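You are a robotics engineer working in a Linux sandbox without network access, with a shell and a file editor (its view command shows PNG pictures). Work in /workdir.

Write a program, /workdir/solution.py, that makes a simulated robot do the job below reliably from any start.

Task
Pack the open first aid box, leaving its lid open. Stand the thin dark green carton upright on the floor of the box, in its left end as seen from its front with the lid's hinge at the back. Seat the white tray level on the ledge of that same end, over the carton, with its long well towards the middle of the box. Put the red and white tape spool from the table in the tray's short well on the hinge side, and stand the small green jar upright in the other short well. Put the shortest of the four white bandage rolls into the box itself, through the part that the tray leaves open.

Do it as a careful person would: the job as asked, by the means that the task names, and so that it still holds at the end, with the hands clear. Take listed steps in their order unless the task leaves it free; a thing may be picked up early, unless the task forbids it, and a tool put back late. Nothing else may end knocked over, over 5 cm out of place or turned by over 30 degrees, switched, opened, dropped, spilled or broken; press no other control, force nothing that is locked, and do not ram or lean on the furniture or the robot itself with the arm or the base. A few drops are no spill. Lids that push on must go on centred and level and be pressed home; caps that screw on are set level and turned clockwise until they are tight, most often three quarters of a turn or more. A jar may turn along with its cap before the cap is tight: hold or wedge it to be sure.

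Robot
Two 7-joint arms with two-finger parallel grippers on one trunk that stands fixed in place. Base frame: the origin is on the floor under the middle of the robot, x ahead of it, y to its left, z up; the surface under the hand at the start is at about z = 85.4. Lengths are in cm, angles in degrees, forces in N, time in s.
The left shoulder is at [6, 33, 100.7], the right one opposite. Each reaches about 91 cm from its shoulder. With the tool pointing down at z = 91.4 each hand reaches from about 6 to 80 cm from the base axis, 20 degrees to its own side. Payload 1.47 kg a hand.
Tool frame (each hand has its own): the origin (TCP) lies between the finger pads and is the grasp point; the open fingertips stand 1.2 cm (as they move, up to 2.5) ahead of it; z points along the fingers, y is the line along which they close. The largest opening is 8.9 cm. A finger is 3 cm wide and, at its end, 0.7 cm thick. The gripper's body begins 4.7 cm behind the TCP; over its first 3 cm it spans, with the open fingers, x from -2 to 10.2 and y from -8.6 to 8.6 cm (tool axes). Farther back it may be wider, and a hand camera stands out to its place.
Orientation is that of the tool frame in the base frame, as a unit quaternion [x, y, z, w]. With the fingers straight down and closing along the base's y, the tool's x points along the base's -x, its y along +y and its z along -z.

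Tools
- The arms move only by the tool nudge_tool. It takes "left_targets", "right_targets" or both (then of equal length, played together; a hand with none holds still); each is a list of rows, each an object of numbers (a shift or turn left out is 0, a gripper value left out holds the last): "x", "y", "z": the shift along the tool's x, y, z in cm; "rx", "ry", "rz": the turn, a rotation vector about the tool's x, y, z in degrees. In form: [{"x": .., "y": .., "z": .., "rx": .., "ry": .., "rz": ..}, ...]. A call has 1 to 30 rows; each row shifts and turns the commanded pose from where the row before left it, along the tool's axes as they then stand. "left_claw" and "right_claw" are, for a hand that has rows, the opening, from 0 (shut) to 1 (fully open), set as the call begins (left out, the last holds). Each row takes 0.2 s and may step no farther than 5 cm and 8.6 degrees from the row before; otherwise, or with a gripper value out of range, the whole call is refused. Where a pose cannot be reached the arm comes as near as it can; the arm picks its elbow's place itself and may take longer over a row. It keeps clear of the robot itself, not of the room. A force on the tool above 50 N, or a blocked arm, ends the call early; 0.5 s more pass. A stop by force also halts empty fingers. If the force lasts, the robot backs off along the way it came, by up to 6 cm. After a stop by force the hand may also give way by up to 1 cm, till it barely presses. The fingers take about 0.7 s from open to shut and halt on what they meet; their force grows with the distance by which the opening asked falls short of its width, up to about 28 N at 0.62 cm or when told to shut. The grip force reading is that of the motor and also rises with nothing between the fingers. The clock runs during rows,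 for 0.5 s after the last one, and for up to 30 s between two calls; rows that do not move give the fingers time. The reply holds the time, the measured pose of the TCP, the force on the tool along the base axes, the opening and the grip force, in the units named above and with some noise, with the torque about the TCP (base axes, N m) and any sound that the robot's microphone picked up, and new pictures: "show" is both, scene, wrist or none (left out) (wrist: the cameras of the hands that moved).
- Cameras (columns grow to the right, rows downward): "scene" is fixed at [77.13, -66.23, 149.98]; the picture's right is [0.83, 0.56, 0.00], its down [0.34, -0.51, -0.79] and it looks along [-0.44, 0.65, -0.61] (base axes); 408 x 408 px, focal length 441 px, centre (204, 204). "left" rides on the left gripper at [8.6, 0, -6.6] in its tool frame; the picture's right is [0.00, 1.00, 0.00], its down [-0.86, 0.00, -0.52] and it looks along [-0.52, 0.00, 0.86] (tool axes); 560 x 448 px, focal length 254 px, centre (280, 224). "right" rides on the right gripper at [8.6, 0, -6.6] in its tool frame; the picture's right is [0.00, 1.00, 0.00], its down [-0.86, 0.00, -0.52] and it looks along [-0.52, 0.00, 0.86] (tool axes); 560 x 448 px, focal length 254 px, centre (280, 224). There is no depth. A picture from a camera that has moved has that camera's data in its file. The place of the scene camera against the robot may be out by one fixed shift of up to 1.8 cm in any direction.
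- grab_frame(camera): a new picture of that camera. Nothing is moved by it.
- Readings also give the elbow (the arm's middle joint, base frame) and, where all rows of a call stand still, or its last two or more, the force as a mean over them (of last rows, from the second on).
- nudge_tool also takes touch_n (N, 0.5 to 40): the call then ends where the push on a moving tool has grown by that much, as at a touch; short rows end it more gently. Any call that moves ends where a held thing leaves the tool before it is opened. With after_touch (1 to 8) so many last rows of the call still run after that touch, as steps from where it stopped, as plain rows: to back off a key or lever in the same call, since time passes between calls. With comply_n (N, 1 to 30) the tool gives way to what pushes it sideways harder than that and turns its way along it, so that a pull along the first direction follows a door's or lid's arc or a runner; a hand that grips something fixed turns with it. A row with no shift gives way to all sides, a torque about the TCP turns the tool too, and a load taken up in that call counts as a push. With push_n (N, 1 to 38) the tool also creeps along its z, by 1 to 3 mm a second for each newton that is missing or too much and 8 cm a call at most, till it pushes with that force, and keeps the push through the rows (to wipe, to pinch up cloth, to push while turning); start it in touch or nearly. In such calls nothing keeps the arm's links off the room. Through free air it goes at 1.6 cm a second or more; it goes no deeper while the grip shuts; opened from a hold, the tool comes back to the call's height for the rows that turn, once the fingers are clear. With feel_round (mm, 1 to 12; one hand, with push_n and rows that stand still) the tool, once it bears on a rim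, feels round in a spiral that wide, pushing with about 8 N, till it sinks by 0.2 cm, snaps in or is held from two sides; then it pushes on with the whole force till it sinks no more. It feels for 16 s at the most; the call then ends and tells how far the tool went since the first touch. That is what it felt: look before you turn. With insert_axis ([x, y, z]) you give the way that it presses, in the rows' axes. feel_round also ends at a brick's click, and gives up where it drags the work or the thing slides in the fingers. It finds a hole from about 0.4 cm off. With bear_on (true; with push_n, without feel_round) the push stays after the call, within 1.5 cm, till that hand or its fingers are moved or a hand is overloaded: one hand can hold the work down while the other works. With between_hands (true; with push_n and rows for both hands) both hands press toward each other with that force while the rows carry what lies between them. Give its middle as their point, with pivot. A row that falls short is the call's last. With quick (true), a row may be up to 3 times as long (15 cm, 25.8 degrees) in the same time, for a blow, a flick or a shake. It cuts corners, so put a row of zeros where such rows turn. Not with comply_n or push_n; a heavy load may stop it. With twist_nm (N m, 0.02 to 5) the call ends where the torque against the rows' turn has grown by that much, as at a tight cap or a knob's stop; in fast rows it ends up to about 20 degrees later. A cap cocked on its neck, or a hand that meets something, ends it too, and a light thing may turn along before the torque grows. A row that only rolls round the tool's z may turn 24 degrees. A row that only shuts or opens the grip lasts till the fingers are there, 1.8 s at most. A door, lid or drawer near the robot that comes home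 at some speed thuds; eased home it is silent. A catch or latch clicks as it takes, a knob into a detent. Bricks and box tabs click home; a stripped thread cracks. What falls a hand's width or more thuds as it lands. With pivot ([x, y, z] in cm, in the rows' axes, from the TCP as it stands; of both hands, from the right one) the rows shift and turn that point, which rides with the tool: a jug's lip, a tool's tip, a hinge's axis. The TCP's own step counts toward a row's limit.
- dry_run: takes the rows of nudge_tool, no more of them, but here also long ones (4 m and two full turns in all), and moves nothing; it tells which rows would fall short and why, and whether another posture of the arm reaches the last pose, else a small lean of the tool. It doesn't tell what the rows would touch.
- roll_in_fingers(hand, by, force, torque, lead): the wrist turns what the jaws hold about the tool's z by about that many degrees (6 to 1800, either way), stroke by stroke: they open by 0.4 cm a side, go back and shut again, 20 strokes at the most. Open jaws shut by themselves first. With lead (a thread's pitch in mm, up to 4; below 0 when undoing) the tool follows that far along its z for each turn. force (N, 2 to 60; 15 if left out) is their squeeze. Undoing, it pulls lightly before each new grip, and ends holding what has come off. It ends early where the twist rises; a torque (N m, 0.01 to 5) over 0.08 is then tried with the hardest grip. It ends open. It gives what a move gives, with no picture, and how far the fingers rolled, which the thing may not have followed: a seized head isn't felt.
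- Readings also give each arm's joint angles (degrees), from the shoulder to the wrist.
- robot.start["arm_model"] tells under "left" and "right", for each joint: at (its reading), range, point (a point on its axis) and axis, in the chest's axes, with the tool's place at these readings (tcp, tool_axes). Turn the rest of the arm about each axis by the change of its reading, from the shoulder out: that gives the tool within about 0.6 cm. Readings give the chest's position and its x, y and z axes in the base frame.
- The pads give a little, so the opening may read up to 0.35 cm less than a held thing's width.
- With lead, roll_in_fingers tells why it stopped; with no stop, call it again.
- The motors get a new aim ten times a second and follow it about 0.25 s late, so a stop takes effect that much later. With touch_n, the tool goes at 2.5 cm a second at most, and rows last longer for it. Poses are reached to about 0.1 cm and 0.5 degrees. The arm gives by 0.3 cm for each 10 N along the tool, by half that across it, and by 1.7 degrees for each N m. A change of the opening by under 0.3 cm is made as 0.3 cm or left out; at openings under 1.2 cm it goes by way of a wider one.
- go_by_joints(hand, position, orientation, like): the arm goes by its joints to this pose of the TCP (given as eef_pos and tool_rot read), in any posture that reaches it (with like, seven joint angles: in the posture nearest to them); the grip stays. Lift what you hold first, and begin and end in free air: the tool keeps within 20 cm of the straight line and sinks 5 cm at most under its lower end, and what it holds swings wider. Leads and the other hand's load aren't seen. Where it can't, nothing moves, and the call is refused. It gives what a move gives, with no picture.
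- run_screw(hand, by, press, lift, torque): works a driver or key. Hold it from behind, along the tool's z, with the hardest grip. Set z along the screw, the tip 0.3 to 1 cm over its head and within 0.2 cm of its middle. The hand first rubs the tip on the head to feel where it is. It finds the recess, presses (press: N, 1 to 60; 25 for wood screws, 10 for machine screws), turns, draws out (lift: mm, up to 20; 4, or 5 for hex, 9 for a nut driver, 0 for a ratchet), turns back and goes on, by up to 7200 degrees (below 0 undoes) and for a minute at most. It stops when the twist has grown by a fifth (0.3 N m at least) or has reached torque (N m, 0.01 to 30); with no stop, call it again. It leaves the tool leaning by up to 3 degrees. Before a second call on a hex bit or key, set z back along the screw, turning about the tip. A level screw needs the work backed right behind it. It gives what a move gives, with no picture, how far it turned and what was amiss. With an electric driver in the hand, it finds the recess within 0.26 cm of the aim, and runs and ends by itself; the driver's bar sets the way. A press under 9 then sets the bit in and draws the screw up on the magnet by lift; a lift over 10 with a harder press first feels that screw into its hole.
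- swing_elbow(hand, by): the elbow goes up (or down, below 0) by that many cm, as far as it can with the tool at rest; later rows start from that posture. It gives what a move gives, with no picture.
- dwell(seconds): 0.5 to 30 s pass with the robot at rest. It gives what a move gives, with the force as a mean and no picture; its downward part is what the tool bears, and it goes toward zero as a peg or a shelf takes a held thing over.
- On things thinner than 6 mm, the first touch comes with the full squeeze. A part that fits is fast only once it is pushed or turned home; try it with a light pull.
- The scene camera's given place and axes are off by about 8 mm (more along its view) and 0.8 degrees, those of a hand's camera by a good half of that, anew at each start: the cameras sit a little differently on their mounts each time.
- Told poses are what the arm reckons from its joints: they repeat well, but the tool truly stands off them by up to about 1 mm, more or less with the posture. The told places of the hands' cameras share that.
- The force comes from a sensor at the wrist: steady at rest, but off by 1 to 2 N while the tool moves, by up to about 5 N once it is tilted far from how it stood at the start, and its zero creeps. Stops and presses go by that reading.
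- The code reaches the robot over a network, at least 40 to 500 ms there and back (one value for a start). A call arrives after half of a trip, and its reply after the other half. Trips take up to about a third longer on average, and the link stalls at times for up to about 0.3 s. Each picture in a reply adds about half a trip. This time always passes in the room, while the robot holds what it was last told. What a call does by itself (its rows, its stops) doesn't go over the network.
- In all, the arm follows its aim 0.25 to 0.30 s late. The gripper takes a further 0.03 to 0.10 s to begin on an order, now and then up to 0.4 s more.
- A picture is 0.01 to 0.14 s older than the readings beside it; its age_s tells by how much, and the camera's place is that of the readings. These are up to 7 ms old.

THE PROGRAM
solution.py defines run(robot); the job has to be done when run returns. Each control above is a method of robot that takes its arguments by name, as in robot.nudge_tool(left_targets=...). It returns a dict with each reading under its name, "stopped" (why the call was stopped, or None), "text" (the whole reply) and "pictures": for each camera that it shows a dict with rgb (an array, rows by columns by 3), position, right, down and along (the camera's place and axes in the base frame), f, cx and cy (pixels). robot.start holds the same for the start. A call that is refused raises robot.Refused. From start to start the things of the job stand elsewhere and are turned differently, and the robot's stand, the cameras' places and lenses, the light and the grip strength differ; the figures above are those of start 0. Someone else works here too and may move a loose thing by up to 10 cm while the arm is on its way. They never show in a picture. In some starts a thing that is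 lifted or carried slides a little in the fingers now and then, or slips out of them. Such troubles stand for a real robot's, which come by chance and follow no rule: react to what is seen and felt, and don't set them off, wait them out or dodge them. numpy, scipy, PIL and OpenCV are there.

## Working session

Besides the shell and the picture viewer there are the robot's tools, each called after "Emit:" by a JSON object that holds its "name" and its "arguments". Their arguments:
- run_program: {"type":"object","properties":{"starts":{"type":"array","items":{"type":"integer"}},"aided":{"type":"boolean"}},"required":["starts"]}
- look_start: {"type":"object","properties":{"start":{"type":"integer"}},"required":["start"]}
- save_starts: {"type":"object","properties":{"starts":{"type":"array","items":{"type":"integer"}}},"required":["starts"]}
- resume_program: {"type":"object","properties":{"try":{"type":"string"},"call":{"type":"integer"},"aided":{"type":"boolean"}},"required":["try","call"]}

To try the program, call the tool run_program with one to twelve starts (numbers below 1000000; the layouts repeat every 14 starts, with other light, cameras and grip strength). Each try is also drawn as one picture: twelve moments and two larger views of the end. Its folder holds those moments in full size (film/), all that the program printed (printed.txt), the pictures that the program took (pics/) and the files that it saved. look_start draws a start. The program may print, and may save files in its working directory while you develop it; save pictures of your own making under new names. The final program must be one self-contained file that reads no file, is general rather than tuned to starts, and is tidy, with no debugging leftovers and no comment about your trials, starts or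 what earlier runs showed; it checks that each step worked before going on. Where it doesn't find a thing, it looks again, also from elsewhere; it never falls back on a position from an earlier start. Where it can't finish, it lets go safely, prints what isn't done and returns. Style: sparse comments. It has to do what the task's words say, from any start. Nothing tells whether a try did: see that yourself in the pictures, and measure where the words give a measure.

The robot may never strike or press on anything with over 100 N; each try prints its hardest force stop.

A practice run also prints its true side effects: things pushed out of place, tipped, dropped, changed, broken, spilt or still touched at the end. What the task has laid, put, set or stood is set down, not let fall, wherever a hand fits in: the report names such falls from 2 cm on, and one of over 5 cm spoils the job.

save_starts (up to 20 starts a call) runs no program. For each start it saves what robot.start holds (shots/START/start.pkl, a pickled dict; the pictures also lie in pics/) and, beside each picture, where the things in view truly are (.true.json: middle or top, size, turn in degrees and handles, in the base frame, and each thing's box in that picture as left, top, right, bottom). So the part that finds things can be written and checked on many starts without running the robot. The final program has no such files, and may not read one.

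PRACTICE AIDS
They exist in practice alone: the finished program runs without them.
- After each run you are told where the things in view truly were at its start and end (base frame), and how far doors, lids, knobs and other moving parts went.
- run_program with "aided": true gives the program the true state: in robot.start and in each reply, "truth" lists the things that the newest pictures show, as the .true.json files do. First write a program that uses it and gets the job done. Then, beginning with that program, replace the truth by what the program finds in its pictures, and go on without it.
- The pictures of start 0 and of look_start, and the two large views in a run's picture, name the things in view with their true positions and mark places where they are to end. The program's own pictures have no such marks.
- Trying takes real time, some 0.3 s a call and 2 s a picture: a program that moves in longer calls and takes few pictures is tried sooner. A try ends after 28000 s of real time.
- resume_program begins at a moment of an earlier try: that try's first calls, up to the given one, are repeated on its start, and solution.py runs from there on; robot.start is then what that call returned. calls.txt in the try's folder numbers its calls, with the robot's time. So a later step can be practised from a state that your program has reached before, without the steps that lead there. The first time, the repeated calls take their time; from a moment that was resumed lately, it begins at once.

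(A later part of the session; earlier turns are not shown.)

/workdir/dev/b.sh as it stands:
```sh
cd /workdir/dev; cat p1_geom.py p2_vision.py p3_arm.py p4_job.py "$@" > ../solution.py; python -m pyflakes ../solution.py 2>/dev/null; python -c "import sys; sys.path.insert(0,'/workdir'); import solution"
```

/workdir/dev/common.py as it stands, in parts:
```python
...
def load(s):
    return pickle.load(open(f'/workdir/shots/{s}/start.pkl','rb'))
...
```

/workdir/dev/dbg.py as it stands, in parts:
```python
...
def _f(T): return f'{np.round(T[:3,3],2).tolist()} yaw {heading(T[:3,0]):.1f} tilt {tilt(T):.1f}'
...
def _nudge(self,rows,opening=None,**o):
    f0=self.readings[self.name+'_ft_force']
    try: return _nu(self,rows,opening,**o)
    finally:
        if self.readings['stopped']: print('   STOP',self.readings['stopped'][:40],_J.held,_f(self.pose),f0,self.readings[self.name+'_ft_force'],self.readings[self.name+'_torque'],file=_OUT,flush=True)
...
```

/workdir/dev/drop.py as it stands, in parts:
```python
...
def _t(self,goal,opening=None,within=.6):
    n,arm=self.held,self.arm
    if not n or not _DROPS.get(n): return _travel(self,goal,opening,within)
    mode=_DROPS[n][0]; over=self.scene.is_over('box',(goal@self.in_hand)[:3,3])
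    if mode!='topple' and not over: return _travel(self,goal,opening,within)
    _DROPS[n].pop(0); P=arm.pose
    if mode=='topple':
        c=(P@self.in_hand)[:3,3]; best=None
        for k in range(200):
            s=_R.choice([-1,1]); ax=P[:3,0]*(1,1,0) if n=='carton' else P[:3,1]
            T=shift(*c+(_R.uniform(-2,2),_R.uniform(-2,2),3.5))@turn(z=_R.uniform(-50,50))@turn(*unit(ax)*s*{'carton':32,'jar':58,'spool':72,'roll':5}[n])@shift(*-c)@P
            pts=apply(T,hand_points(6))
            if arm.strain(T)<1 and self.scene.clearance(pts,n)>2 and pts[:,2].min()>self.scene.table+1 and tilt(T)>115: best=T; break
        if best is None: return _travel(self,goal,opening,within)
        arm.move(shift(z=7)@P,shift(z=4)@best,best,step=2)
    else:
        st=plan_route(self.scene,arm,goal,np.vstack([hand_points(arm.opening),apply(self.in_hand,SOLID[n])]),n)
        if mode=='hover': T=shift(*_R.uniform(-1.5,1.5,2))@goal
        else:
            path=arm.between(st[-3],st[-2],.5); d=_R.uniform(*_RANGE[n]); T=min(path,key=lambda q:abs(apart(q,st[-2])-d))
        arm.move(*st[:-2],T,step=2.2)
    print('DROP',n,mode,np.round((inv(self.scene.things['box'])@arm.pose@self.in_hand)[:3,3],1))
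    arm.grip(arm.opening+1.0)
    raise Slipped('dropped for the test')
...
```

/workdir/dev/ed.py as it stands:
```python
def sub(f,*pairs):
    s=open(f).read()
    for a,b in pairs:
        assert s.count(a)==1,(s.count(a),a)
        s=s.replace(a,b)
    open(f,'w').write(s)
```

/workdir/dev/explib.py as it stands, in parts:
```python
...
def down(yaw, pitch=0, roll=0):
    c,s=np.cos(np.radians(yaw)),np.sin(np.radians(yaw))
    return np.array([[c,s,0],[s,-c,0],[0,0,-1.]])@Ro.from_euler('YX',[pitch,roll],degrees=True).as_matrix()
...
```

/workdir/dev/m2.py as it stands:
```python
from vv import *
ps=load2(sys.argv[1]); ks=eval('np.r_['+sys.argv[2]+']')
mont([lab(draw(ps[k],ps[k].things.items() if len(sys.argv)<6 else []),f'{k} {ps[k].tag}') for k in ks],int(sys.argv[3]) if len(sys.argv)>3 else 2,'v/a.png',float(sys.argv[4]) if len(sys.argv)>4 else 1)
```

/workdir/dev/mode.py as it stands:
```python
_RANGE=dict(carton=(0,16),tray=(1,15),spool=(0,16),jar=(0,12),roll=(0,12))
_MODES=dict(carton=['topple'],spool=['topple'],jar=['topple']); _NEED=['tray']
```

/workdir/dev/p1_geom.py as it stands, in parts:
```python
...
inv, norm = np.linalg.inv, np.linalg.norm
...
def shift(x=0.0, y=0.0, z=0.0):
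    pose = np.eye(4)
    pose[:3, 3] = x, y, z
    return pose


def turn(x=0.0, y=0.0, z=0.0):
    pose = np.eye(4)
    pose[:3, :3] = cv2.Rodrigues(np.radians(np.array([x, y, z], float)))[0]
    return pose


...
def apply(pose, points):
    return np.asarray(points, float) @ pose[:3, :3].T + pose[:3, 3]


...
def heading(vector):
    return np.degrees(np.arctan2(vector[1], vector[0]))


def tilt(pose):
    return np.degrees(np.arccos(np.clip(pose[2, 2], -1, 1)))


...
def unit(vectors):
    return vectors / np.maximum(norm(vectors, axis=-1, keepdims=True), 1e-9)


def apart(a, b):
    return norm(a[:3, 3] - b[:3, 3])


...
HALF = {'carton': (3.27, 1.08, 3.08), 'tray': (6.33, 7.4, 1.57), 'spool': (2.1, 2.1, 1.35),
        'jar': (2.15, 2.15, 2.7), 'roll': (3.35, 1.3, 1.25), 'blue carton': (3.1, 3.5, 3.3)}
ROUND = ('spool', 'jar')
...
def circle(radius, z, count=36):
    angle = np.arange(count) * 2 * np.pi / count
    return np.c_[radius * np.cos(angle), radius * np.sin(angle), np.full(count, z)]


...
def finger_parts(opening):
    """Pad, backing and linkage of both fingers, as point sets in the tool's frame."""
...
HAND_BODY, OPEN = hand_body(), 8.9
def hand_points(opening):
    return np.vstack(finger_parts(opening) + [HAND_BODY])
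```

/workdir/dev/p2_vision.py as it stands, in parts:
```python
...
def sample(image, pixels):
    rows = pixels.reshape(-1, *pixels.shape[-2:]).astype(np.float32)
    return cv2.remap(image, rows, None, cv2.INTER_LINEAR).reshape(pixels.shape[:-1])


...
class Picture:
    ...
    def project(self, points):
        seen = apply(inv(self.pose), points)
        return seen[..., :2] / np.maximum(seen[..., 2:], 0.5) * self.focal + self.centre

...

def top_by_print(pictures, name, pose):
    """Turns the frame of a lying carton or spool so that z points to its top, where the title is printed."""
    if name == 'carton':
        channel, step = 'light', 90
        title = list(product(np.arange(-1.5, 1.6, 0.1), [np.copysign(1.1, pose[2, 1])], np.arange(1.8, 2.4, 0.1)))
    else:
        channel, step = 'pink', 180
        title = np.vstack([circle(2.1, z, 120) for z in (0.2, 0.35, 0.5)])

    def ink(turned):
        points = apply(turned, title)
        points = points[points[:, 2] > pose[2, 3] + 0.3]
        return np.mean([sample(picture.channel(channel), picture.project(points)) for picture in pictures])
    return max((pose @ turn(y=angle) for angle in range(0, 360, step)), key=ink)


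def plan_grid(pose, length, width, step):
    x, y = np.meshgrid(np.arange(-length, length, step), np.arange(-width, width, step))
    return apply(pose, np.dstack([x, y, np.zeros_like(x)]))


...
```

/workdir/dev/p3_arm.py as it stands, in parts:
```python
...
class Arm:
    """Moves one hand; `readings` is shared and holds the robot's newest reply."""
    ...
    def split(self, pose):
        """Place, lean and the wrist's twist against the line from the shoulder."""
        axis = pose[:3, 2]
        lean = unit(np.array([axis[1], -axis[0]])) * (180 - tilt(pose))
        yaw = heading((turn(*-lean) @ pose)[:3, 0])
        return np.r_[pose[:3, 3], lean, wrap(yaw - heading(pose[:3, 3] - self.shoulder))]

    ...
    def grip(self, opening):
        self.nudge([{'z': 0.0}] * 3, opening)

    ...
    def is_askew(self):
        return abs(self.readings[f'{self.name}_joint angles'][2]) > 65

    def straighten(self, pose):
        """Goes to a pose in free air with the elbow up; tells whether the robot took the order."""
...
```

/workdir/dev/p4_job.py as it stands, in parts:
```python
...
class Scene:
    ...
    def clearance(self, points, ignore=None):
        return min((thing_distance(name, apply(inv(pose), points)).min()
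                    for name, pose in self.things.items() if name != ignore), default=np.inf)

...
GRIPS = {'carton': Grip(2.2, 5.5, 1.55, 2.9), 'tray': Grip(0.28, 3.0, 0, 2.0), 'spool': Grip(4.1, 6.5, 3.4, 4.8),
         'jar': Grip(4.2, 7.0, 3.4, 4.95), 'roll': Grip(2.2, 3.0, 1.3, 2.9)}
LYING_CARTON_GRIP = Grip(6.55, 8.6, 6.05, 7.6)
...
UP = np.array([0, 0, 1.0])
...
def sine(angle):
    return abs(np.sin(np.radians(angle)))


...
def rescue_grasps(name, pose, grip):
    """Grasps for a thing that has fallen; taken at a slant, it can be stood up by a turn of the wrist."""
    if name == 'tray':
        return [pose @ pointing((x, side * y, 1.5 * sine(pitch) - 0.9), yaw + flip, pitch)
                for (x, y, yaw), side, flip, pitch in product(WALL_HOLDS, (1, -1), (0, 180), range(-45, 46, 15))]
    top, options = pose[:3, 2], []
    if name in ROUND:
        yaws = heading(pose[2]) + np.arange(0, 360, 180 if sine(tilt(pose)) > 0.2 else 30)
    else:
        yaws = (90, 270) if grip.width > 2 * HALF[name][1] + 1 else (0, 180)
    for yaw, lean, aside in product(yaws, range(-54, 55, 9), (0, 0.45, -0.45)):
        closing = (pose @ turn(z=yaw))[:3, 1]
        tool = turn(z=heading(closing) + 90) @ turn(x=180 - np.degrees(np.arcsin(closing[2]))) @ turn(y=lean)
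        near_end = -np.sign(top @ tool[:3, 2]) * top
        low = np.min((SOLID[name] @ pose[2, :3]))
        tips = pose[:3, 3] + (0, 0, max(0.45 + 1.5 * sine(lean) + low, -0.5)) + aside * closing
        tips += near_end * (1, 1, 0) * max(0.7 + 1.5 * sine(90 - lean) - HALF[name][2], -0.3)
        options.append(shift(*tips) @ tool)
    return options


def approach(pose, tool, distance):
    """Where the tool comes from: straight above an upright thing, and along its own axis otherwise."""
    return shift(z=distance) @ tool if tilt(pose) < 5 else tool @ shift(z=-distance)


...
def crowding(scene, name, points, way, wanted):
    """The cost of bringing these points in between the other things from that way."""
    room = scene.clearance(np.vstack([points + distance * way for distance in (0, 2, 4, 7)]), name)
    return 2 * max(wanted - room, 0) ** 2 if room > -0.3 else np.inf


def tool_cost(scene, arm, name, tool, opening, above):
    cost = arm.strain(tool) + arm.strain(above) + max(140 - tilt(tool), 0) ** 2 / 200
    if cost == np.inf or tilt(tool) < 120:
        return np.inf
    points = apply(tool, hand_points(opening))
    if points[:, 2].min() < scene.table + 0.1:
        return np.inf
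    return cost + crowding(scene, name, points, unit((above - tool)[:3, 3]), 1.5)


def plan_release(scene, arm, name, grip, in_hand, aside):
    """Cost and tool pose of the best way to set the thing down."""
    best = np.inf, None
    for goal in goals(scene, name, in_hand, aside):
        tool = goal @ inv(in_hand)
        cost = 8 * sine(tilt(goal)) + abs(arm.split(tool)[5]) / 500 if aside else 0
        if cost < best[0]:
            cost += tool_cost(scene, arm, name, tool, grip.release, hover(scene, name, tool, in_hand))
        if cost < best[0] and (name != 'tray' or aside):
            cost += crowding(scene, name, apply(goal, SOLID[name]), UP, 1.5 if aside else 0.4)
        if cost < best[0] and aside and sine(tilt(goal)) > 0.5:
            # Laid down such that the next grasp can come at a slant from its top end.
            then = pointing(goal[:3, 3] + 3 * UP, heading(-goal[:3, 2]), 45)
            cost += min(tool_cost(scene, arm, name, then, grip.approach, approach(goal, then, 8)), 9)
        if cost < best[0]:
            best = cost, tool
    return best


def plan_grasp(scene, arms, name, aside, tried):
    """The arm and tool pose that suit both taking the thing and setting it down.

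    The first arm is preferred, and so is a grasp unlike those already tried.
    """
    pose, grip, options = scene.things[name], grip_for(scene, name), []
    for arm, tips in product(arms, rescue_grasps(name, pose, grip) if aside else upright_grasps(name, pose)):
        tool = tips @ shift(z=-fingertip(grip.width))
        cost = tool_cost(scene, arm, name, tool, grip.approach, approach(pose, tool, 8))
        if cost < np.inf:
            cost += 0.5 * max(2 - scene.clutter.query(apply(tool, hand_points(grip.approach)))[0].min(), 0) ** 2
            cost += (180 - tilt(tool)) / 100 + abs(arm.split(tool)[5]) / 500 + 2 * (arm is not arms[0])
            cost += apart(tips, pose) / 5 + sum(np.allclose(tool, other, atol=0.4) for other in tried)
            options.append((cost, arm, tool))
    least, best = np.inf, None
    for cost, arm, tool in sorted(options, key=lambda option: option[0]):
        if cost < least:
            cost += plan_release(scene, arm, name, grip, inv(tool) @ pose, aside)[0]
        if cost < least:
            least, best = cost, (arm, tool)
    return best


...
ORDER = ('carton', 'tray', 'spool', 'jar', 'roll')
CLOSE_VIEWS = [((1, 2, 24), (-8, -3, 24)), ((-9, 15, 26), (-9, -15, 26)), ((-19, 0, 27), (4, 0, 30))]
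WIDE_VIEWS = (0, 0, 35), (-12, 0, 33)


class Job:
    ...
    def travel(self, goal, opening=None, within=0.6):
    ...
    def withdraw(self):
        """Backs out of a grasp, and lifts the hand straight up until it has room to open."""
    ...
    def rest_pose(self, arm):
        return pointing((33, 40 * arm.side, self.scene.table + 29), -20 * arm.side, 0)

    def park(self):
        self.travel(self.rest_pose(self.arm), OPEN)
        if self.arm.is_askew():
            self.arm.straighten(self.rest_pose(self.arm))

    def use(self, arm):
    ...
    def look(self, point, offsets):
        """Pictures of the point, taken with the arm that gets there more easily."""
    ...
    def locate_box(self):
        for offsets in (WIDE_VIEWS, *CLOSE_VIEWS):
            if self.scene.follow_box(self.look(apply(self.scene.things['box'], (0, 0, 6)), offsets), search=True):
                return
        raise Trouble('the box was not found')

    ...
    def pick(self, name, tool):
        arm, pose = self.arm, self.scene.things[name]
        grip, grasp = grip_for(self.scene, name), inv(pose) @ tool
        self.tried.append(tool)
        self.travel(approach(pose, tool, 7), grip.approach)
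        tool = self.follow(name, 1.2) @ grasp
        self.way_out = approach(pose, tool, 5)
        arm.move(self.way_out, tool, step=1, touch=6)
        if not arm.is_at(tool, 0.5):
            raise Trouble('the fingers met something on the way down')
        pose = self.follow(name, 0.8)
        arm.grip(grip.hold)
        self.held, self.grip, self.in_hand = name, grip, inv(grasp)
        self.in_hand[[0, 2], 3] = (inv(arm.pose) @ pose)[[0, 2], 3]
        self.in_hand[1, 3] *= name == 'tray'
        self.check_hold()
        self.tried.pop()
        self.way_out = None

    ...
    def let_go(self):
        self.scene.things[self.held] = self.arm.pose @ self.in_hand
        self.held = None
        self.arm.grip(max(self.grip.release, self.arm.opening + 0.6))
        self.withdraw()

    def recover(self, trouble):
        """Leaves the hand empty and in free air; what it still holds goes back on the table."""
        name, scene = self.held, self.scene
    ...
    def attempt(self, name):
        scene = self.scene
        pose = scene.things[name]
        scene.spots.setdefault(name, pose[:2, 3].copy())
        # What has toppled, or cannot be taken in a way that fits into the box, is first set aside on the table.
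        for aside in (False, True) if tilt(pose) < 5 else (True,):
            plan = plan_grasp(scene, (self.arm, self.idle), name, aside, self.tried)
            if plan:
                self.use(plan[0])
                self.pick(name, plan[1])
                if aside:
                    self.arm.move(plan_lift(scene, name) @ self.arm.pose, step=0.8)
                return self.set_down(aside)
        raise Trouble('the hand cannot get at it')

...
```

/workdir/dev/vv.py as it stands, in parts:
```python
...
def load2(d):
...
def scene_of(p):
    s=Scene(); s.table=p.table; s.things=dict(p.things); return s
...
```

Emit:
{"name": "run_program", "arguments": {"starts": [49,51,52,53], "aided": true}}

```text
start 49: the program ran to its end; ended at 343 s after 177 calls; force stops 0; side effects: tape tipped; picture: runs/016_start49/film.png
truly, at the start (base frame, cm): dark green carton middle [38.2, 13.3, 89.0], turned -96.0 degrees; left end of the first aid box top [56.1, 1.5, 86.2], turned -96.0 degrees; white tray middle [30.5, 2.4, 87.4], turned -82.0 degrees; first aid box ledge top [56.1, 1.6, 95.1], turned -96.0 degrees; tape spool middle [44.4, -29.5, 87.2], turned -76.0 degrees; tray's back well top [33.8, 4.5, 86.2], turned -82.0 degrees; green balm jar middle [33.7, -20.4, 88.4], turned -96.0 degrees; tray's front well top [26.8, 3.5, 86.2], turned -82.0 degrees; short bandage roll middle [58.3, -30.2, 87.1]; first aid box middle [55.8, -4.7, 92.1], turned -96.0 degrees; balm jar lid middle [33.7, -20.4, 90.6], turned -96.0 degrees; red latch middle [71.5, -6.3, 114.0], turned to -20.0 degrees (shut 0.0, open 80.0); light blue carton middle [57.7, -7.1, 89.5], turned -95.0 degrees; first aid box lid middle [70.9, -6.3, 105.1], turned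 to 115.0 degrees (shut 0.0, open 115.0); white tape cover middle [44.4, -29.5, 87.2], turned -76.0 degrees; red carrying handle middle [71.0, -6.3, 102.3], turned to 0.0 degrees (shut 0.0, open 90.0)
truly, at the end (base frame, cm): dark green carton middle [56.2, 1.6, 89.3], turned 154.0 degrees; white tray middle [56.2, 1.4, 96.6], turned -96.0 degrees; first aid box ledge top [56.1, 1.6, 95.1], turned -96.0 degrees; tape spool middle [60.0, 2.6, 96.7], turned -143.0 degrees; tray's back well top [59.8, 2.7, 95.4], turned -96.0 degrees; green balm jar middle [52.9, 3.4, 97.9], turned -8.0 degrees; tray's front well top [52.9, 3.4, 95.4], turned -96.0 degrees; short bandage roll middle [58.3, -30.2, 87.1]; first aid box middle [55.8, -4.7, 92.1], turned -96.0 degrees; gauze packet middle [50.8, -42.0, 86.4]; bandage roll middle [53.9, -33.3, 87.1]; balm jar lid middle [52.9, 3.4, 100.1], turned -8.0 degrees
truly, parts that move: red latch turns from 0 (shut) to 80 (open) degrees: -20 at the start, -20 to -20 on the way, -20 at the end; first aid box lid turns from 0 (shut) to 115 (open) degrees: 115 at the start, 115 to 115 on the way, 115 at the end; red carrying handle turns from 0 (shut) to 90 (open) degrees: 0 at the start, 0 to 0.1 on the way, 0.1 at the end
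DROP carton topple [-16.7 -19.1   6.6]
carton: dropped for the test
DROP spool topple [25.5 -9.4  4.8]
spool: dropped for the test
DROP jar topple [ 17.9 -21.2   6.1]
jar: dropped for the test
The box is packed.
time 342.8

start 51: the program ran to its end; ended at 451 s after 239 calls; force stops 0; side effects: tape tipped; picture: runs/016_start51/film.png
truly, at the start (base frame, cm): dark green carton middle [36.1, 19.5, 87.5], turned 30.0 degrees; left end of the first aid box top [56.7, 6.0, 84.7], turned -95.0 degrees; white tray middle [27.5, 6.0, 85.9], turned 146.0 degrees; first aid box ledge top [56.7, 6.1, 93.6], turned -95.0 degrees; tape spool middle [45.4, -25.2, 85.7], turned -75.0 degrees; tray's back well top [26.9, 2.2, 84.7], turned 146.0 degrees; green balm jar middle [34.6, -16.2, 86.9], turned -95.0 degrees; tray's front well top [30.8, 8.0, 84.7], turned 146.0 degrees; short bandage roll middle [59.4, -25.7, 85.7]; first aid box middle [56.5, -0.2, 90.7], turned -95.0 degrees; balm jar lid middle [34.6, -16.2, 89.1], turned -95.0 degrees; red latch middle [72.2, -1.6, 112.6], turned to -20.0 degrees (shut 0.0, open 80.0); first aid box lid middle [71.6, -1.6, 103.6], turned to 115.0 degrees (shut 0.0, open 115.0); red carrying handle middle [71.7, -1.6, 100.9], turned to 0.0 degrees (shut 0.0, open 90.0); light blue carton middle [58.4, -2.6, 88.0], turned -94.0 degrees
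truly, at the end (base frame, cm): dark green carton middle [56.6, 6.1, 87.8], turned 155.0 degrees; left end of the first aid box top [56.7, 6.0, 84.7], turned -95.0 degrees; white tray middle [56.7, 6.0, 95.1], turned -95.0 degrees; first aid box ledge top [56.7, 6.1, 93.6], turned -95.0 degrees; tape spool middle [60.5, 7.4, 95.2], turned -62.0 degrees; tray's back well top [60.4, 7.3, 93.9], turned -95.0 degrees; green balm jar middle [53.5, 8.0, 96.4], turned -112.0 degrees; tray's front well top [53.4, 8.0, 93.9], turned -95.0 degrees; short bandage roll middle [59.4, -25.7, 85.7]; first aid box middle [56.5, -0.2, 90.7], turned -95.0 degrees; gauze packet middle [52.0, -37.6, 84.9]; bandage roll middle [55.3, -28.7, 85.6]; balm jar lid middle [53.5, 8.0, 98.6], turned -112.0 degrees; bandage roll middle [64.8, -41.5, 85.6]
truly, parts that move: red latch turns from 0 (shut) to 80 (open) degrees: -20 at the start, -20 to -20 on the way, -20 at the end; first aid box lid turns from 0 (shut) to 115 (open) degrees: 115 at the start, 115 to 115 on the way, 115 at the end; red carrying handle turns from 0 (shut) to 90 (open) degrees: 0 at the start, 0 to 0.1 on the way, 0.1 at the end
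DROP carton topple [-17.1 -23.2   6.6]
carton: dropped for the test
carton: the fingers met something on the way down
DROP spool topple [27.1 -9.1  4.9]
spool: dropped for the test
spool: it is no longer where it was seen
DROP jar topple [ 19.3 -20.1   6.2]
jar: dropped for the test
The box is packed.
time 451.1

start 52: the program ran to its end; ended at 379 s after 192 calls; force stops 0; side effects: tape tipped; picture: runs/016_start52/film.png
truly, at the start (base frame, cm): dark green carton middle [38.1, 14.2, 88.3], turned -103.0 degrees; left end of the first aid box top [59.2, 4.8, 85.5], turned -90.0 degrees; white tray middle [30.5, -4.5, 86.8], turned 10.0 degrees; first aid box ledge top [59.2, 4.9, 94.5], turned -90.0 degrees; tape spool middle [50.7, -27.4, 86.6], turned -70.0 degrees; tray's back well top [28.3, -1.3, 85.5], turned 10.0 degrees; green balm jar middle [39.1, -19.4, 87.7], turned -90.0 degrees; tray's front well top [29.5, -8.2, 85.5], turned 10.0 degrees; short bandage roll middle [64.7, -26.6, 86.5]; first aid box middle [59.5, -1.4, 91.5], turned -90.0 degrees; balm jar lid middle [39.1, -19.4, 89.9], turned -90.0 degrees; red latch middle [75.3, -1.4, 113.4], turned to -20.0 degrees (shut 0.0, open 80.0); white tape cover middle [50.7, -27.4, 86.6], turned -70.0 degrees; first aid box lid middle [74.7, -1.4, 104.5], turned to 115.0 degrees (shut 0.0, open 115.0); light blue carton middle [61.6, -3.7, 88.8], turned -89.0 degrees; red carrying handle middle [74.8, -1.5, 101.7], turned to 0.0 degrees (shut 0.0, open 90.0)
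truly, at the end (base frame, cm): dark green carton middle [59.2, 4.7, 88.6], turned -20.0 degrees; white tray middle [59.2, 4.8, 96.0], turned -90.0 degrees; first aid box ledge top [59.2, 4.9, 94.5], turned -90.0 degrees; tape spool middle [62.7, 6.5, 96.1], turned -162.0 degrees; tray's back well top [62.7, 6.5, 94.7], turned -90.0 degrees; green balm jar middle [55.6, 6.4, 97.2], turned -142.0 degrees; tray's front well top [55.7, 6.4, 94.7], turned -90.0 degrees; short bandage roll middle [64.7, -26.6, 86.5]; first aid box middle [59.5, -1.4, 91.5], turned -90.0 degrees; bandage roll middle [60.5, -30.0, 86.4]; balm jar lid middle [55.6, 6.4, 99.4], turned -142.0 degrees
truly, parts that move: red latch turns from 0 (shut) to 80 (open) degrees: -20 at the start, -20 to -20 on the way, -20 at the end; first aid box lid turns from 0 (shut) to 115 (open) degrees: 115 at the start, 115 to 115 on the way, 115 at the end; red carrying handle turns from 0 (shut) to 90 (open) degrees: 0 at the start, 0 to 0.1 on the way, 0.1 at the end
DROP carton topple [-13.9 -23.    6.5]
carton: dropped for the test
DROP spool topple [ 24.7 -10.3   4.8]
spool: dropped for the test
DROP jar topple [ 19.3 -20.8   6.2]
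jar: dropped for the test
The box is packed.
time 378.7

start 53: the program ran to its end; ended at 992 s after 491 calls; force stops 1, the hardest at 74 N; side effects: none; picture: runs/016_start53/film.png
truly, at the start (base frame, cm): dark green carton middle [34.1, 19.6, 88.3], turned -127.0 degrees; left end of the first aid box top [57.0, 9.1, 85.5], turned -87.0 degrees; white tray middle [36.9, 6.2, 86.8], turned -157.0 degrees; first aid box ledge top [57.0, 9.2, 94.5], turned -87.0 degrees; tape spool middle [50.3, -23.5, 86.6], turned -67.0 degrees; tray's back well top [39.8, 3.6, 85.5], turned -157.0 degrees; green balm jar middle [38.3, -16.1, 87.7], turned -87.0 degrees; tray's front well top [37.1, 10.0, 85.5], turned -157.0 degrees; short bandage roll middle [64.2, -22.0, 86.5]; first aid box middle [57.7, 2.9, 91.5], turned -87.0 degrees; balm jar lid middle [38.3, -16.1, 89.9], turned -87.0 degrees; red latch middle [73.5, 3.7, 113.4], turned to -20.0 degrees (shut 0.0, open 80.0); white tape cover middle [50.3, -23.5, 86.6], turned -67.0 degrees; first aid box lid middle [72.9, 3.7, 104.5], turned to 115.0 degrees (shut 0.0, open 115.0); light blue carton middle [59.9, 0.8, 88.8], turned -86.0 degrees; red carrying handle middle [73.0, 3.7, 101.7], turned to 0.0 degrees (shut 0.0, open 90.0)
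truly, at the end (base frame, cm): dark green carton middle [35.1, 19.5, 88.3], turned -76.0 degrees; left end of the first aid box top [57.5, 9.8, 85.5], turned -87.0 degrees; white tray middle [57.5, 9.7, 96.0], turned -87.0 degrees; first aid box ledge top [57.5, 9.9, 94.5], turned -87.0 degrees; tape spool middle [61.1, 11.6, 96.1], turned -70.0 degrees; tray's back well top [60.9, 11.5, 94.7], turned -87.0 degrees; green balm jar middle [37.4, -1.3, 87.7], turned -125.0 degrees; tray's front well top [53.9, 11.2, 94.7], turned -87.0 degrees; short bandage roll middle [64.2, -22.0, 86.5]; first aid box middle [58.1, 3.6, 91.5], turned -87.0 degrees; gauze packet middle [58.6, -34.8, 85.7]; white tape cover middle [61.1, 11.6, 96.1], turned -70.0 degrees; bandage roll middle [60.1, -25.5, 86.5]; balm jar lid middle [37.4, -1.3, 89.9], turned -125.0 degrees
truly, parts that move: red latch turns from 0 (shut) to 80 (open) degrees: -20 at the start, -20 to -20 on the way, -20 at the end; first aid box lid turns from 0 (shut) to 115 (open) degrees: 115 at the start, 115 to 115 on the way, 115 at the end; red carrying handle turns from 0 (shut) to 90 (open) degrees: 0 at the start, 0 to 0.2 on the way, 0.2 at the end
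DROP carton topple [-16.8 -21.    6.5]
carton: dropped for the test
carton: it is not between the fingers
carton: it is not between the fingers
carton: it is not between the fingers
carton: it is not between the fingers
carton: it was not found
carton: the fingers met something on the way down
carton: it was not found
FAILED the carton could not be packed
DROP spool topple [27.4 -7.3  4.8]
spool: dropped for the test
DROP jar topple [ 19.5 -21.4   6.2]
jar: dropped for the test
jar: the fingers met something on the way down
jar: the arm was stopped on its way
jar: the arm fell short
FAILED the jar could not be packed
jar: the arm fell short
jar: the arm fell short
FAILED the arm fell short
The hand could not be taken away: the arm fell short
The box is packed.
time 992.3
```

```bash
cd /workdir/runs; f(){ sed -E 's/ cpu[0-9.]+//; s/stopped in row [0-9]+ \(//' | cut -c1-170; }; echo 53; sed -n 7,22p 016_start53/dbg.txt | f; echo; grep -B1 -A3 "STOP.*None" 016_start53/dbg.txt | f | head -40; for n in 49 51 52; do grep spool 016_start$n/dbg.txt | grep -E "sight" | f | head -4; done
```

```text
53
[78s p12] pick ('carton', 'left', '[34.18, 19.52, 91.16] yaw -37.6 tilt 180.0', 2.16, 27.0)
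   let go carton [35.33, 20.17, 94.28] yaw 8.2 tilt 148.0
[97s p16] sight ('carton', 2, False)
[105s p18] sight ('carton', 4, '[35.91, 15.31, 88.36] yaw 12.9 tilt 41.5')
[110s p19] follow ('carton', '[35.92, 15.22, 88.36] yaw 13.4 tilt 41.5')
[114s p20] follow ('carton', '[35.81, 15.68, 88.36] yaw 15.5 tilt 41.5')
   let go carton [35.47, 13.64, 89.87] yaw 1.5 tilt 136.2
[138s p24] sight ('carton', 2, False)
[146s p26] sight ('carton', 4, False)
[154s p28] sight ('carton', 6, '[35.9, 15.65, 88.28] yaw 11.9 tilt 40.6')
[160s p29] follow ('carton', '[35.69, 15.91, 88.28] yaw 11.2 tilt 40.6')
[164s p30] follow ('carton', '[35.62, 16.04, 88.28] yaw 11.0 tilt 40.6')
   let go carton [36.06, 14.47, 89.83] yaw 12.0 tilt 140.0
[188s p34] sight ('carton', 2, False)
[196s p36] sight ('carton', 4, '[35.79, 16.39, 88.32] yaw 13.6 tilt 38.6')
[202s p37] follow ('carton', '[35.75, 16.41, 88.32] yaw 13.2 tilt 38.6')

[363s p75] follow ('carton', '[35.44, 17.4, 88.2] yaw 12.6 tilt 30.1')
   STOP left hand): the force  None [37.11, 14.82, 92.96] yaw 19.2 tilt 149.1 [-0.2, 0.1, 0.1] [-1.4, 0.5, 1.9] [-0.06, -0.29, 0.03]
[380s p79] sight ('carton', 2, False)
[388s p81] sight ('carton', 4, False)
[395s p83] sight ('carton', 6, False)
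--
[721s p144] follow ('jar', '[41.68, -15.57, 87.31] yaw 89.3 tilt 96.0')
   STOP right hand): the force None [46.27, -15.6, 93.54] yaw -0.1 tilt 144.4 [-0.4, -0.2, 0.7] [-0.8, -0.6, 2.3] [0.16, -0.2, -0.03]
[737s p148] sight ('jar', 2, False)
[744s p150] sight ('jar', 4, '[41.78, -15.51, 87.14] yaw 86.1 tilt 99.0')
   STOP right hand): the force None [48.2, -15.71, 95.44] yaw -0.0 tilt 136.0 [-7.3, -6.2, 37.8] [-1.8, 0.0, 2.2] [0.02, -0.38, -0.02]
[768s p154] sight ('jar', 2, False)
[776s p156] sight ('jar', 4, '[41.79, -15.52, 87.22] yaw 89.7 tilt 98.7')
[784s p157] follow ('jar', '[41.65, -15.57, 87.22] yaw 89.1 tilt 98.7')
[170s p30] sight ('spool', 2, '[44.32, -29.64, 87.2] yaw 0.5 tilt 0.0')
[197s p36] sight ('spool', 2, '[46.79, -31.57, 87.2] yaw -0.3 tilt 0.0')
[231s p41] sight ('spool', 2, '[60.04, 2.46, 96.57] yaw -2.2 tilt 0.0')
[337s p60] sight ('spool', 2, '[60.09, 2.47, 96.46] yaw 5.7 tilt 0.0')
[223s p39] sight ('spool', 2, '[45.41, -25.25, 85.73] yaw 4.3 tilt 0.0')
[259s p45] sight ('spool', 2, '[47.91, -26.37, 85.73] yaw -3.3 tilt 0.0')
[277s p51] sight ('spool', 2, False)
[283s p53] sight ('spool', 4, '[48.15, -26.75, 86.58] yaw -22.0 tilt 27.4')
[213s p34] sight ('spool', 2, '[50.66, -27.31, 86.61] yaw -1.8 tilt 0.0')
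[240s p40] sight ('spool', 2, '[53.13, -28.04, 86.61] yaw -4.4 tilt 0.0')
[271s p45] sight ('spool', 2, '[62.64, 6.48, 96.05] yaw -2.9 tilt 0.0')
[373s p64] sight ('spool', 2, '[62.67, 6.51, 95.91] yaw 10.6 tilt 0.0')
```

View /workdir/runs/016_start53/film.png

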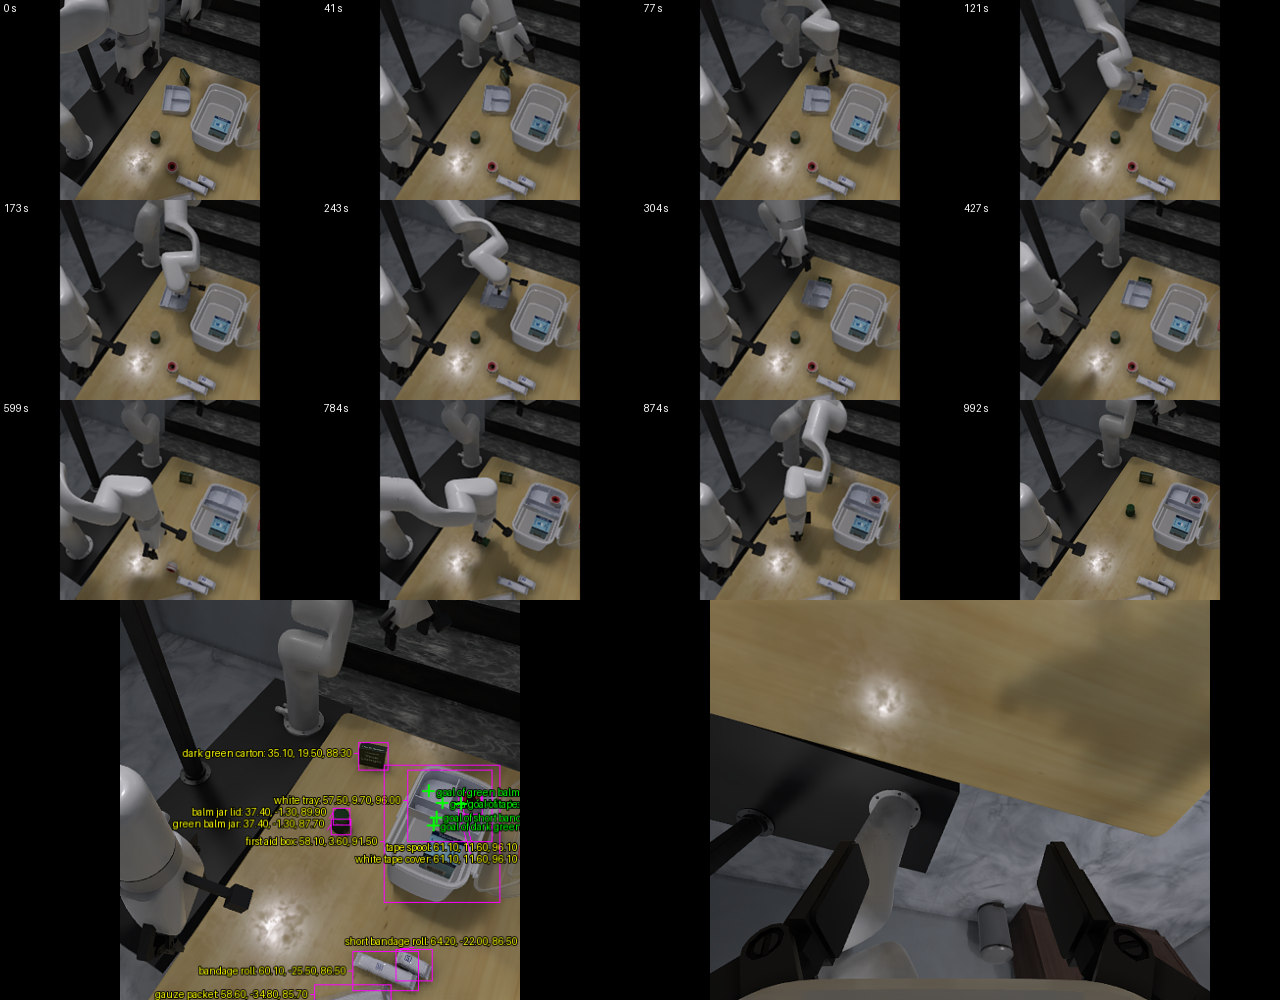

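```bash
cd /workdir/dev; python m2.py 016_start53 15,18,19,28,29,37 3 0.75; python - <<'E'
from vv import *
ps=load2('016_start53')
for i in (17,19,22,29,32): print(i,ps[i].opening,[(t['centre'],t['yaw'],t['tilt']) for t in ps[i].truth if 'green carton' in t['name'] or t['name']=='white tray'], ps[i].things['tray'][:3,3])
E
```

```text
Traceback (most recent call last):
  File "<stdin>", line 3, in <module>
AttributeError: 'Picture' object has no attribute 'opening'
```

View /workdir/dev/v/a.png

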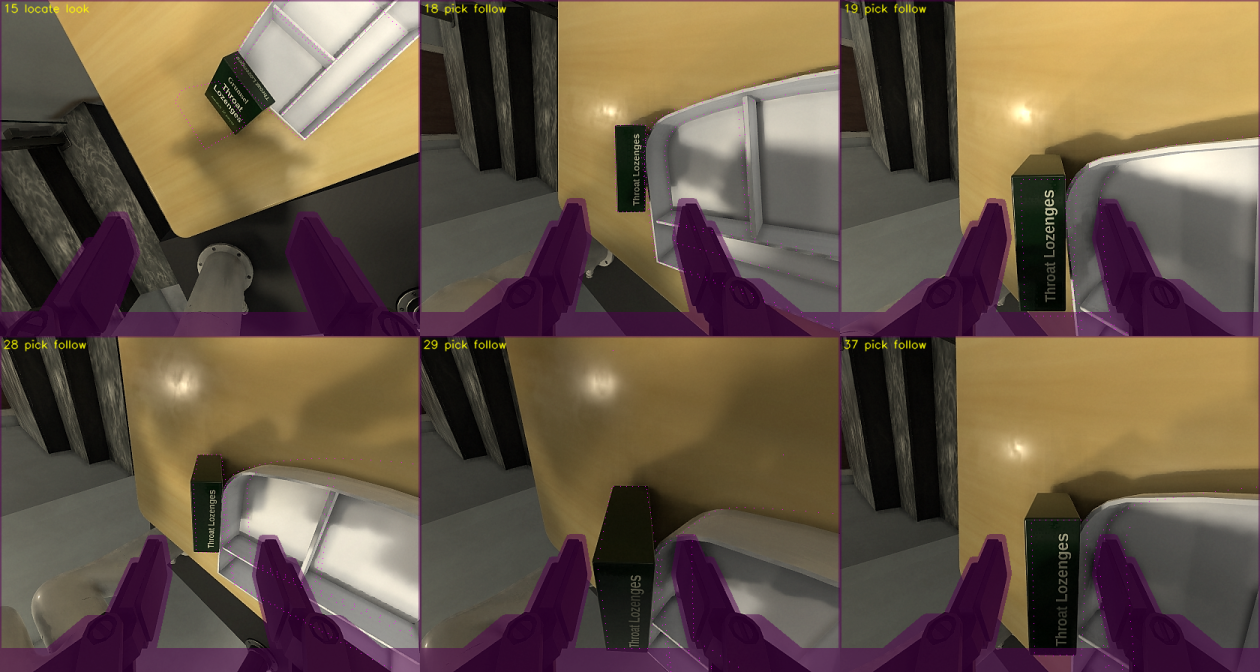

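```bash
cd /workdir/dev; python - <<'E'
from ed import sub
s=open('p2_vision.py').read()
a=s.index('def top_by_print'); b=s.index('def plan_grid')
s=s[:a]+'''def top_by_print(pictures, name, pose):
    """Turns the frame of the carton or spool so that z points to its top, where the title is printed."""
    if name == 'carton':
        channel, step = 'light', 90
        title = apply(turn(x=90), plan_grid(shift(0, 2.1, -np.copysign(1.1, pose[2, 1])), 1.5, 0.3, 0.1))
    else:
        channel, step = 'pink', 180
        title = np.array([circle(2.1, z, 120) for z in (0.2, 0.35, 0.5)])

    def ink(angle):
        turned, values = pose @ turn(y=angle), []
        for picture in pictures:
            facing = unit(title[..., :2]) @ unit((inv(turned) @ picture.pose)[:2, 3]) > 0.45
            values.extend(sample(picture.channel(channel), picture.project(apply(turned, title)))[facing])
        return sum(values) + 0.004 * len(values) * (angle == 0)
    return pose @ turn(y=max(range(0, 360, step), key=ink))


'''+s[b:]
open('p2_vision.py','w').write(s)
sub('p4_job.py',
("""    top, options = pose[:3, 2], []
    if name in ROUND:
        yaws = heading(pose[2]) + np.arange(0, 360, 180 if sine(tilt(pose)) > 0.2 else 30)
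    else:
        yaws = (90, 270) if grip.width > 2 * HALF[name][1] + 1 else (0, 180)
""","""    top, options = pose[:3, 2], []
    if name in ROUND:
        yaws = heading(pose[2]) + np.arange(0, 360, 180 if sine(tilt(pose)) > 0.2 else 30)
    else:
        yaws = (90, 270) if grip.width == LYING_CARTON_GRIP.width else (0, 180)
    depths = (0, -1.6) if name == 'carton' and 0 in yaws else (0,)
"""),
("""        options.append(shift(*tips) @ tool)
""","""        options += [shift(*tips) @ tool @ shift(z=depth) for depth in depths]
"""),
("""    room = scene.clearance(np.vstack([points + distance * way for distance in (0, 2, 4, 7)]), name)
    return 2 * max(wanted - room, 0) ** 2 if room > -0.3 else np.inf
""","""    room = scene.clearance(np.vstack([points + distance * way for distance in range(8)]), name)
    return 2 * max(wanted - room, 0) ** 2 if room > max(wanted - 1.7, -0.3) else np.inf
"""),
("""    return cost + crowding(scene, name, points, unit((above - tool)[:3, 3]), 1.5)
""","""    way = (above - tool)[:3, 3]
    if unit(way)[2] < 0.99:
        cost += crowding(scene, name, points + way, 1.5 * UP, 2.7)
    return cost + crowding(scene, name, points, unit(way), 1.5)
"""),
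("""        cost = tool_cost(scene, arm, name, tool, grip.approach, approach(pose, tool, 8))
        if cost < np.inf:
""","""        cost = tool_cost(scene, arm, name, tool, grip.approach, approach(pose, tool))
        if cost < np.inf:
            cost += crowding(scene, name, apply(tool, finger_parts(grip.width)[:2]).reshape(-1, 3), -tool[:3, 2], 1)
"""),
("approach(goal, then, 8)","approach(goal, then)"),
("def approach(pose, tool, distance):","def approach(pose, tool, distance=7):"),
("self.travel(approach(pose, tool, 7), grip.approach)","self.travel(approach(pose, tool), grip.approach)"),
("""        self.travel(self.rest_pose(self.arm), OPEN)
        if self.arm.is_askew():
            self.arm.straighten(self.rest_pose(self.arm))
""","""        self.travel(self.rest_pose(self.arm), OPEN, np.inf)
        self.arm.straighten(self.rest_pose(self.arm))
"""),
("""        self.withdraw()
        self.locate_box()
""","""        self.withdraw()
        self.park()
        self.locate_box()
"""),
("""        scene.spots.setdefault(name, pose[:2, 3].copy())
""","""        if name == 'spool' and name in scene.spots and tilt(pose) < 5:
            # Only the print on its side shows whether it has landed upside down.
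            pose = scene.things[name] = top_by_print(self.look(pose[:3, 3], SIDE_VIEWS), name, pose)
        scene.spots.setdefault(name, pose[:2, 3].copy())
"""),
("WIDE_VIEWS = (0, 0, 35), (-12, 0, 33)\n","WIDE_VIEWS = (0, 0, 35), (-12, 0, 33)\nSIDE_VIEWS = (-9, 15, 24), (17, 0, 20), (-9, -15, 24)\n"),
)
E
cat >> dbg.py <<'E'
_tb=top_by_print
def top_by_print(pictures,name,pose):
    r=_tb(pictures,name,pose); print(f'   print p{len(_LOG)}',name,len(pictures),_f(r),file=_OUT,flush=True); return r
E
sed -i "s/^    finally:\$/    finally:\n        if self.is_askew() or abs(self.readings[self.name+'_joint angles'][4])>100: print('   joints',self.name,self.readings[self.name+'_joint angles'],file=_OUT)/" dbg.py
(python t23.py 1 014_start52 016_start53 > /tmp/a.txt 2>&1 & python t23.py 2 011_start34 011_start36 >/tmp/b.txt 2>&1; wait); cat /tmp/a.txt /tmp/b.txt
cat > t26.py <<'E'
from vv import *
class Rb: pass
st=pickle.load(open('/workdir/shots/0/start.pkl','rb')); rb=Rb(); rb.start=st
arms=[Arm(rb,n,dict(st)) for n in('left','right')]
ps=load2('016_start53')
for k,n in((18,'carton'),(28,'carton'),(143,'jar')):
    s=scene_of(ps[k]); s.spots={n:ps[9].things[n][:2,3]}; a,T=plan_grasp(s,arms,n,True,[]); print(a.name,a.split(T),(inv(T)@s.things[n])[:3,3],s.clearance(apply(T,hand_points(GRIPS[n].width)),n))
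for d in sorted(glob.glob('/workdir/runs/011_*')):
    ps=load2(d); o=''
    for n in ORDER:
        q=[p for p in ps if 'follow' in p.tag and n in p.things and apart(p.tool,p.things[n])<4.5]
        if not q: continue
        p=q[0]; s=scene_of(p); A=sorted(arms,key=lambda a:a.name!=p.hand); t=time.time(); pl=plan_grasp(s,A,n,False,[])
        if not pl: o+=f' {n} NONE'; continue
        c,T=plan_release(s,pl[0],n,GRIPS[n],inv(pl[1])@s.things[n],False)
        o+=f' {n[0]}:{pl[0].name[0]}{180-tilt(pl[1]):.0f} c{c:.1f} t{time.time()-t:.0f}'
    print(d[-7:],o)
E
python t26.py
```

```text
014_start52 carton  | l0 | l90 l0 | l90 l0 | l0 | l0 | l90 l0 | l0 | l0 | l90 l0
014_start52 spool  | r0 | r0 | r90 r0 | r90 r0 | r0 | r90 r0 | r0 | r0 | r0
014_start52 jar  | r0 | r90 r0 | r90 r0 | r90 r0 | r0 | r0 | r90 r0 | r0 | r90 r0
016_start53 carton  | l0 | l90 l0 | l0 | l0 | l90 l0 | l90 l0 | l90 l0 | l0 | l90 l0
016_start53 spool  | r0 | r0 | r90 r0 | r90 r0 | r90 r0 | r0 | r90 r0 | r0 | r0
016_start53 jar  | r0 | r0 | r0 | r90 r0 | r0 | r0 | r90 r0 | r90 r0 | r90 r0
011_start34 carton  | l0 | l0 | l0 | l0 | l0 | l90 l0 | l0 | l0 | l90 l0
011_start34 spool  | r0 | r0 | r90 r0 | r90 r0 | r90 r0 | r0 | r90 r0 | r0 | r0
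011_start34 jar  | r0 | r0 | l0 | r0 | r0 | r0 | r90 r0 | r90 r0 | r90 r0
011_start36 carton  | l0 | l90 l0 | l90 l0 | l0 | l0 | l90 l0 | l90 l0 | l0 | l90 l0
011_start36 spool  | r0 | r0 | r90 r0 | r90 r0 | r90 r0 | r0 | r0 | r0 | r0
011_start36 jar  | r0 | r0 | r90 r0 | r90 r0 | r0 | r0 | r90 r0 | r0 | r90 r0
left [35.9  12.42 90.59 42.32 -0.51 43.88] [ 0.08 -0.63  3.6 ] -0.10945251015062835
left [35.87 12.79 90.56 41.41 -0.97 43.09] [ 0.08 -0.63  3.6 ] -0.19807163058263538
left [ 42.03 -15.54  89.18  -0.     0.    53.24] [-0.3   0.    1.87] 3.719778023194026
start29  c:l0 c1.0 t0 t:l0 c0.5 t0 s:r30 c2.7 t0 j:r20 c3.1 t1 r:r40 c3.0 t1
start31  c:l0 c1.1 t0 t:l0 c0.1 t0 s:r20 c2.7 t0 j:r10 c3.1 t0 r:r40 c2.3 t2
start32  c:l0 c0.8 t0 t:l0 c0.0 t0 s:l30 c2.7 t1 j:l10 c3.1 t1 r:l40 c1.6 t3
start33  c:l10 c2.1 t0 t:l20 c0.0 t0
start34  c:l0 c0.9 t0 t:l0 c0.7 t0 s:r30 c2.7 t0 j:r20 c3.1 t1 r:r40 c3.1 t1
start35  c:l10 c1.6 t0 t:l0 c0.0 t0 s:r20 c2.7 t0 j:l30 c3.1 t1 r:r40 c2.6 t2
start36  c:l0 c0.8 t0 t:l0 c0.0 t0 s:l30 c2.7 t0 j:l10 c3.1 t1 r:l40 c1.7 t2
start37  c:l0 c0.8 t0 t:l0 c0.6 t0 s:r20 c2.7 t0 j:r10 c3.1 t1 r:r40 c2.6 t2
start38  c:l0 c1.0 t0 t:l0 c0.0 t0 s:r20 c2.7 t0 j:r10 c3.1 t1 r:r40 c2.5 t2
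start39  c:l0 c0.8 t0 t:l0 c0.0 t0 s:r30 c2.7 t0 j:r10 c3.1 t1 r:r40 c2.4 t2
start40  c:l10 c3.4 t0 t:r20 c0.0 t0 s:r30 c2.7 t0 j:r10 c3.1 t1 r:r40 c2.6 t2
start41  c:l10 c1.4 t0 t:l10 c0.8 t0 s:r20 c2.7 t0 j:r10 c3.1 t0 r:r40 c2.3 t2
```

```bash
cd /workdir/dev; sed -i 's/depths = (0, -1.6)/depths = (0, -2.2)/' p4_job.py; sed -i "s/'spool':72/'spool':_R.choice([48,72])/" drop.py; python t26.py | head -2;  sh b.sh dbg.py drop.py mode.py
```

```text
left [35.83 12.34 91.33 42.32 -0.51 44.04] [ 0.08 -0.18  4.2 ] 0.17695887769455276
left [ 35.14  12.35  90.88  42.44 -10.73  40.97] [ 0.15 -0.63  4.21] 0.022317031635907536
```

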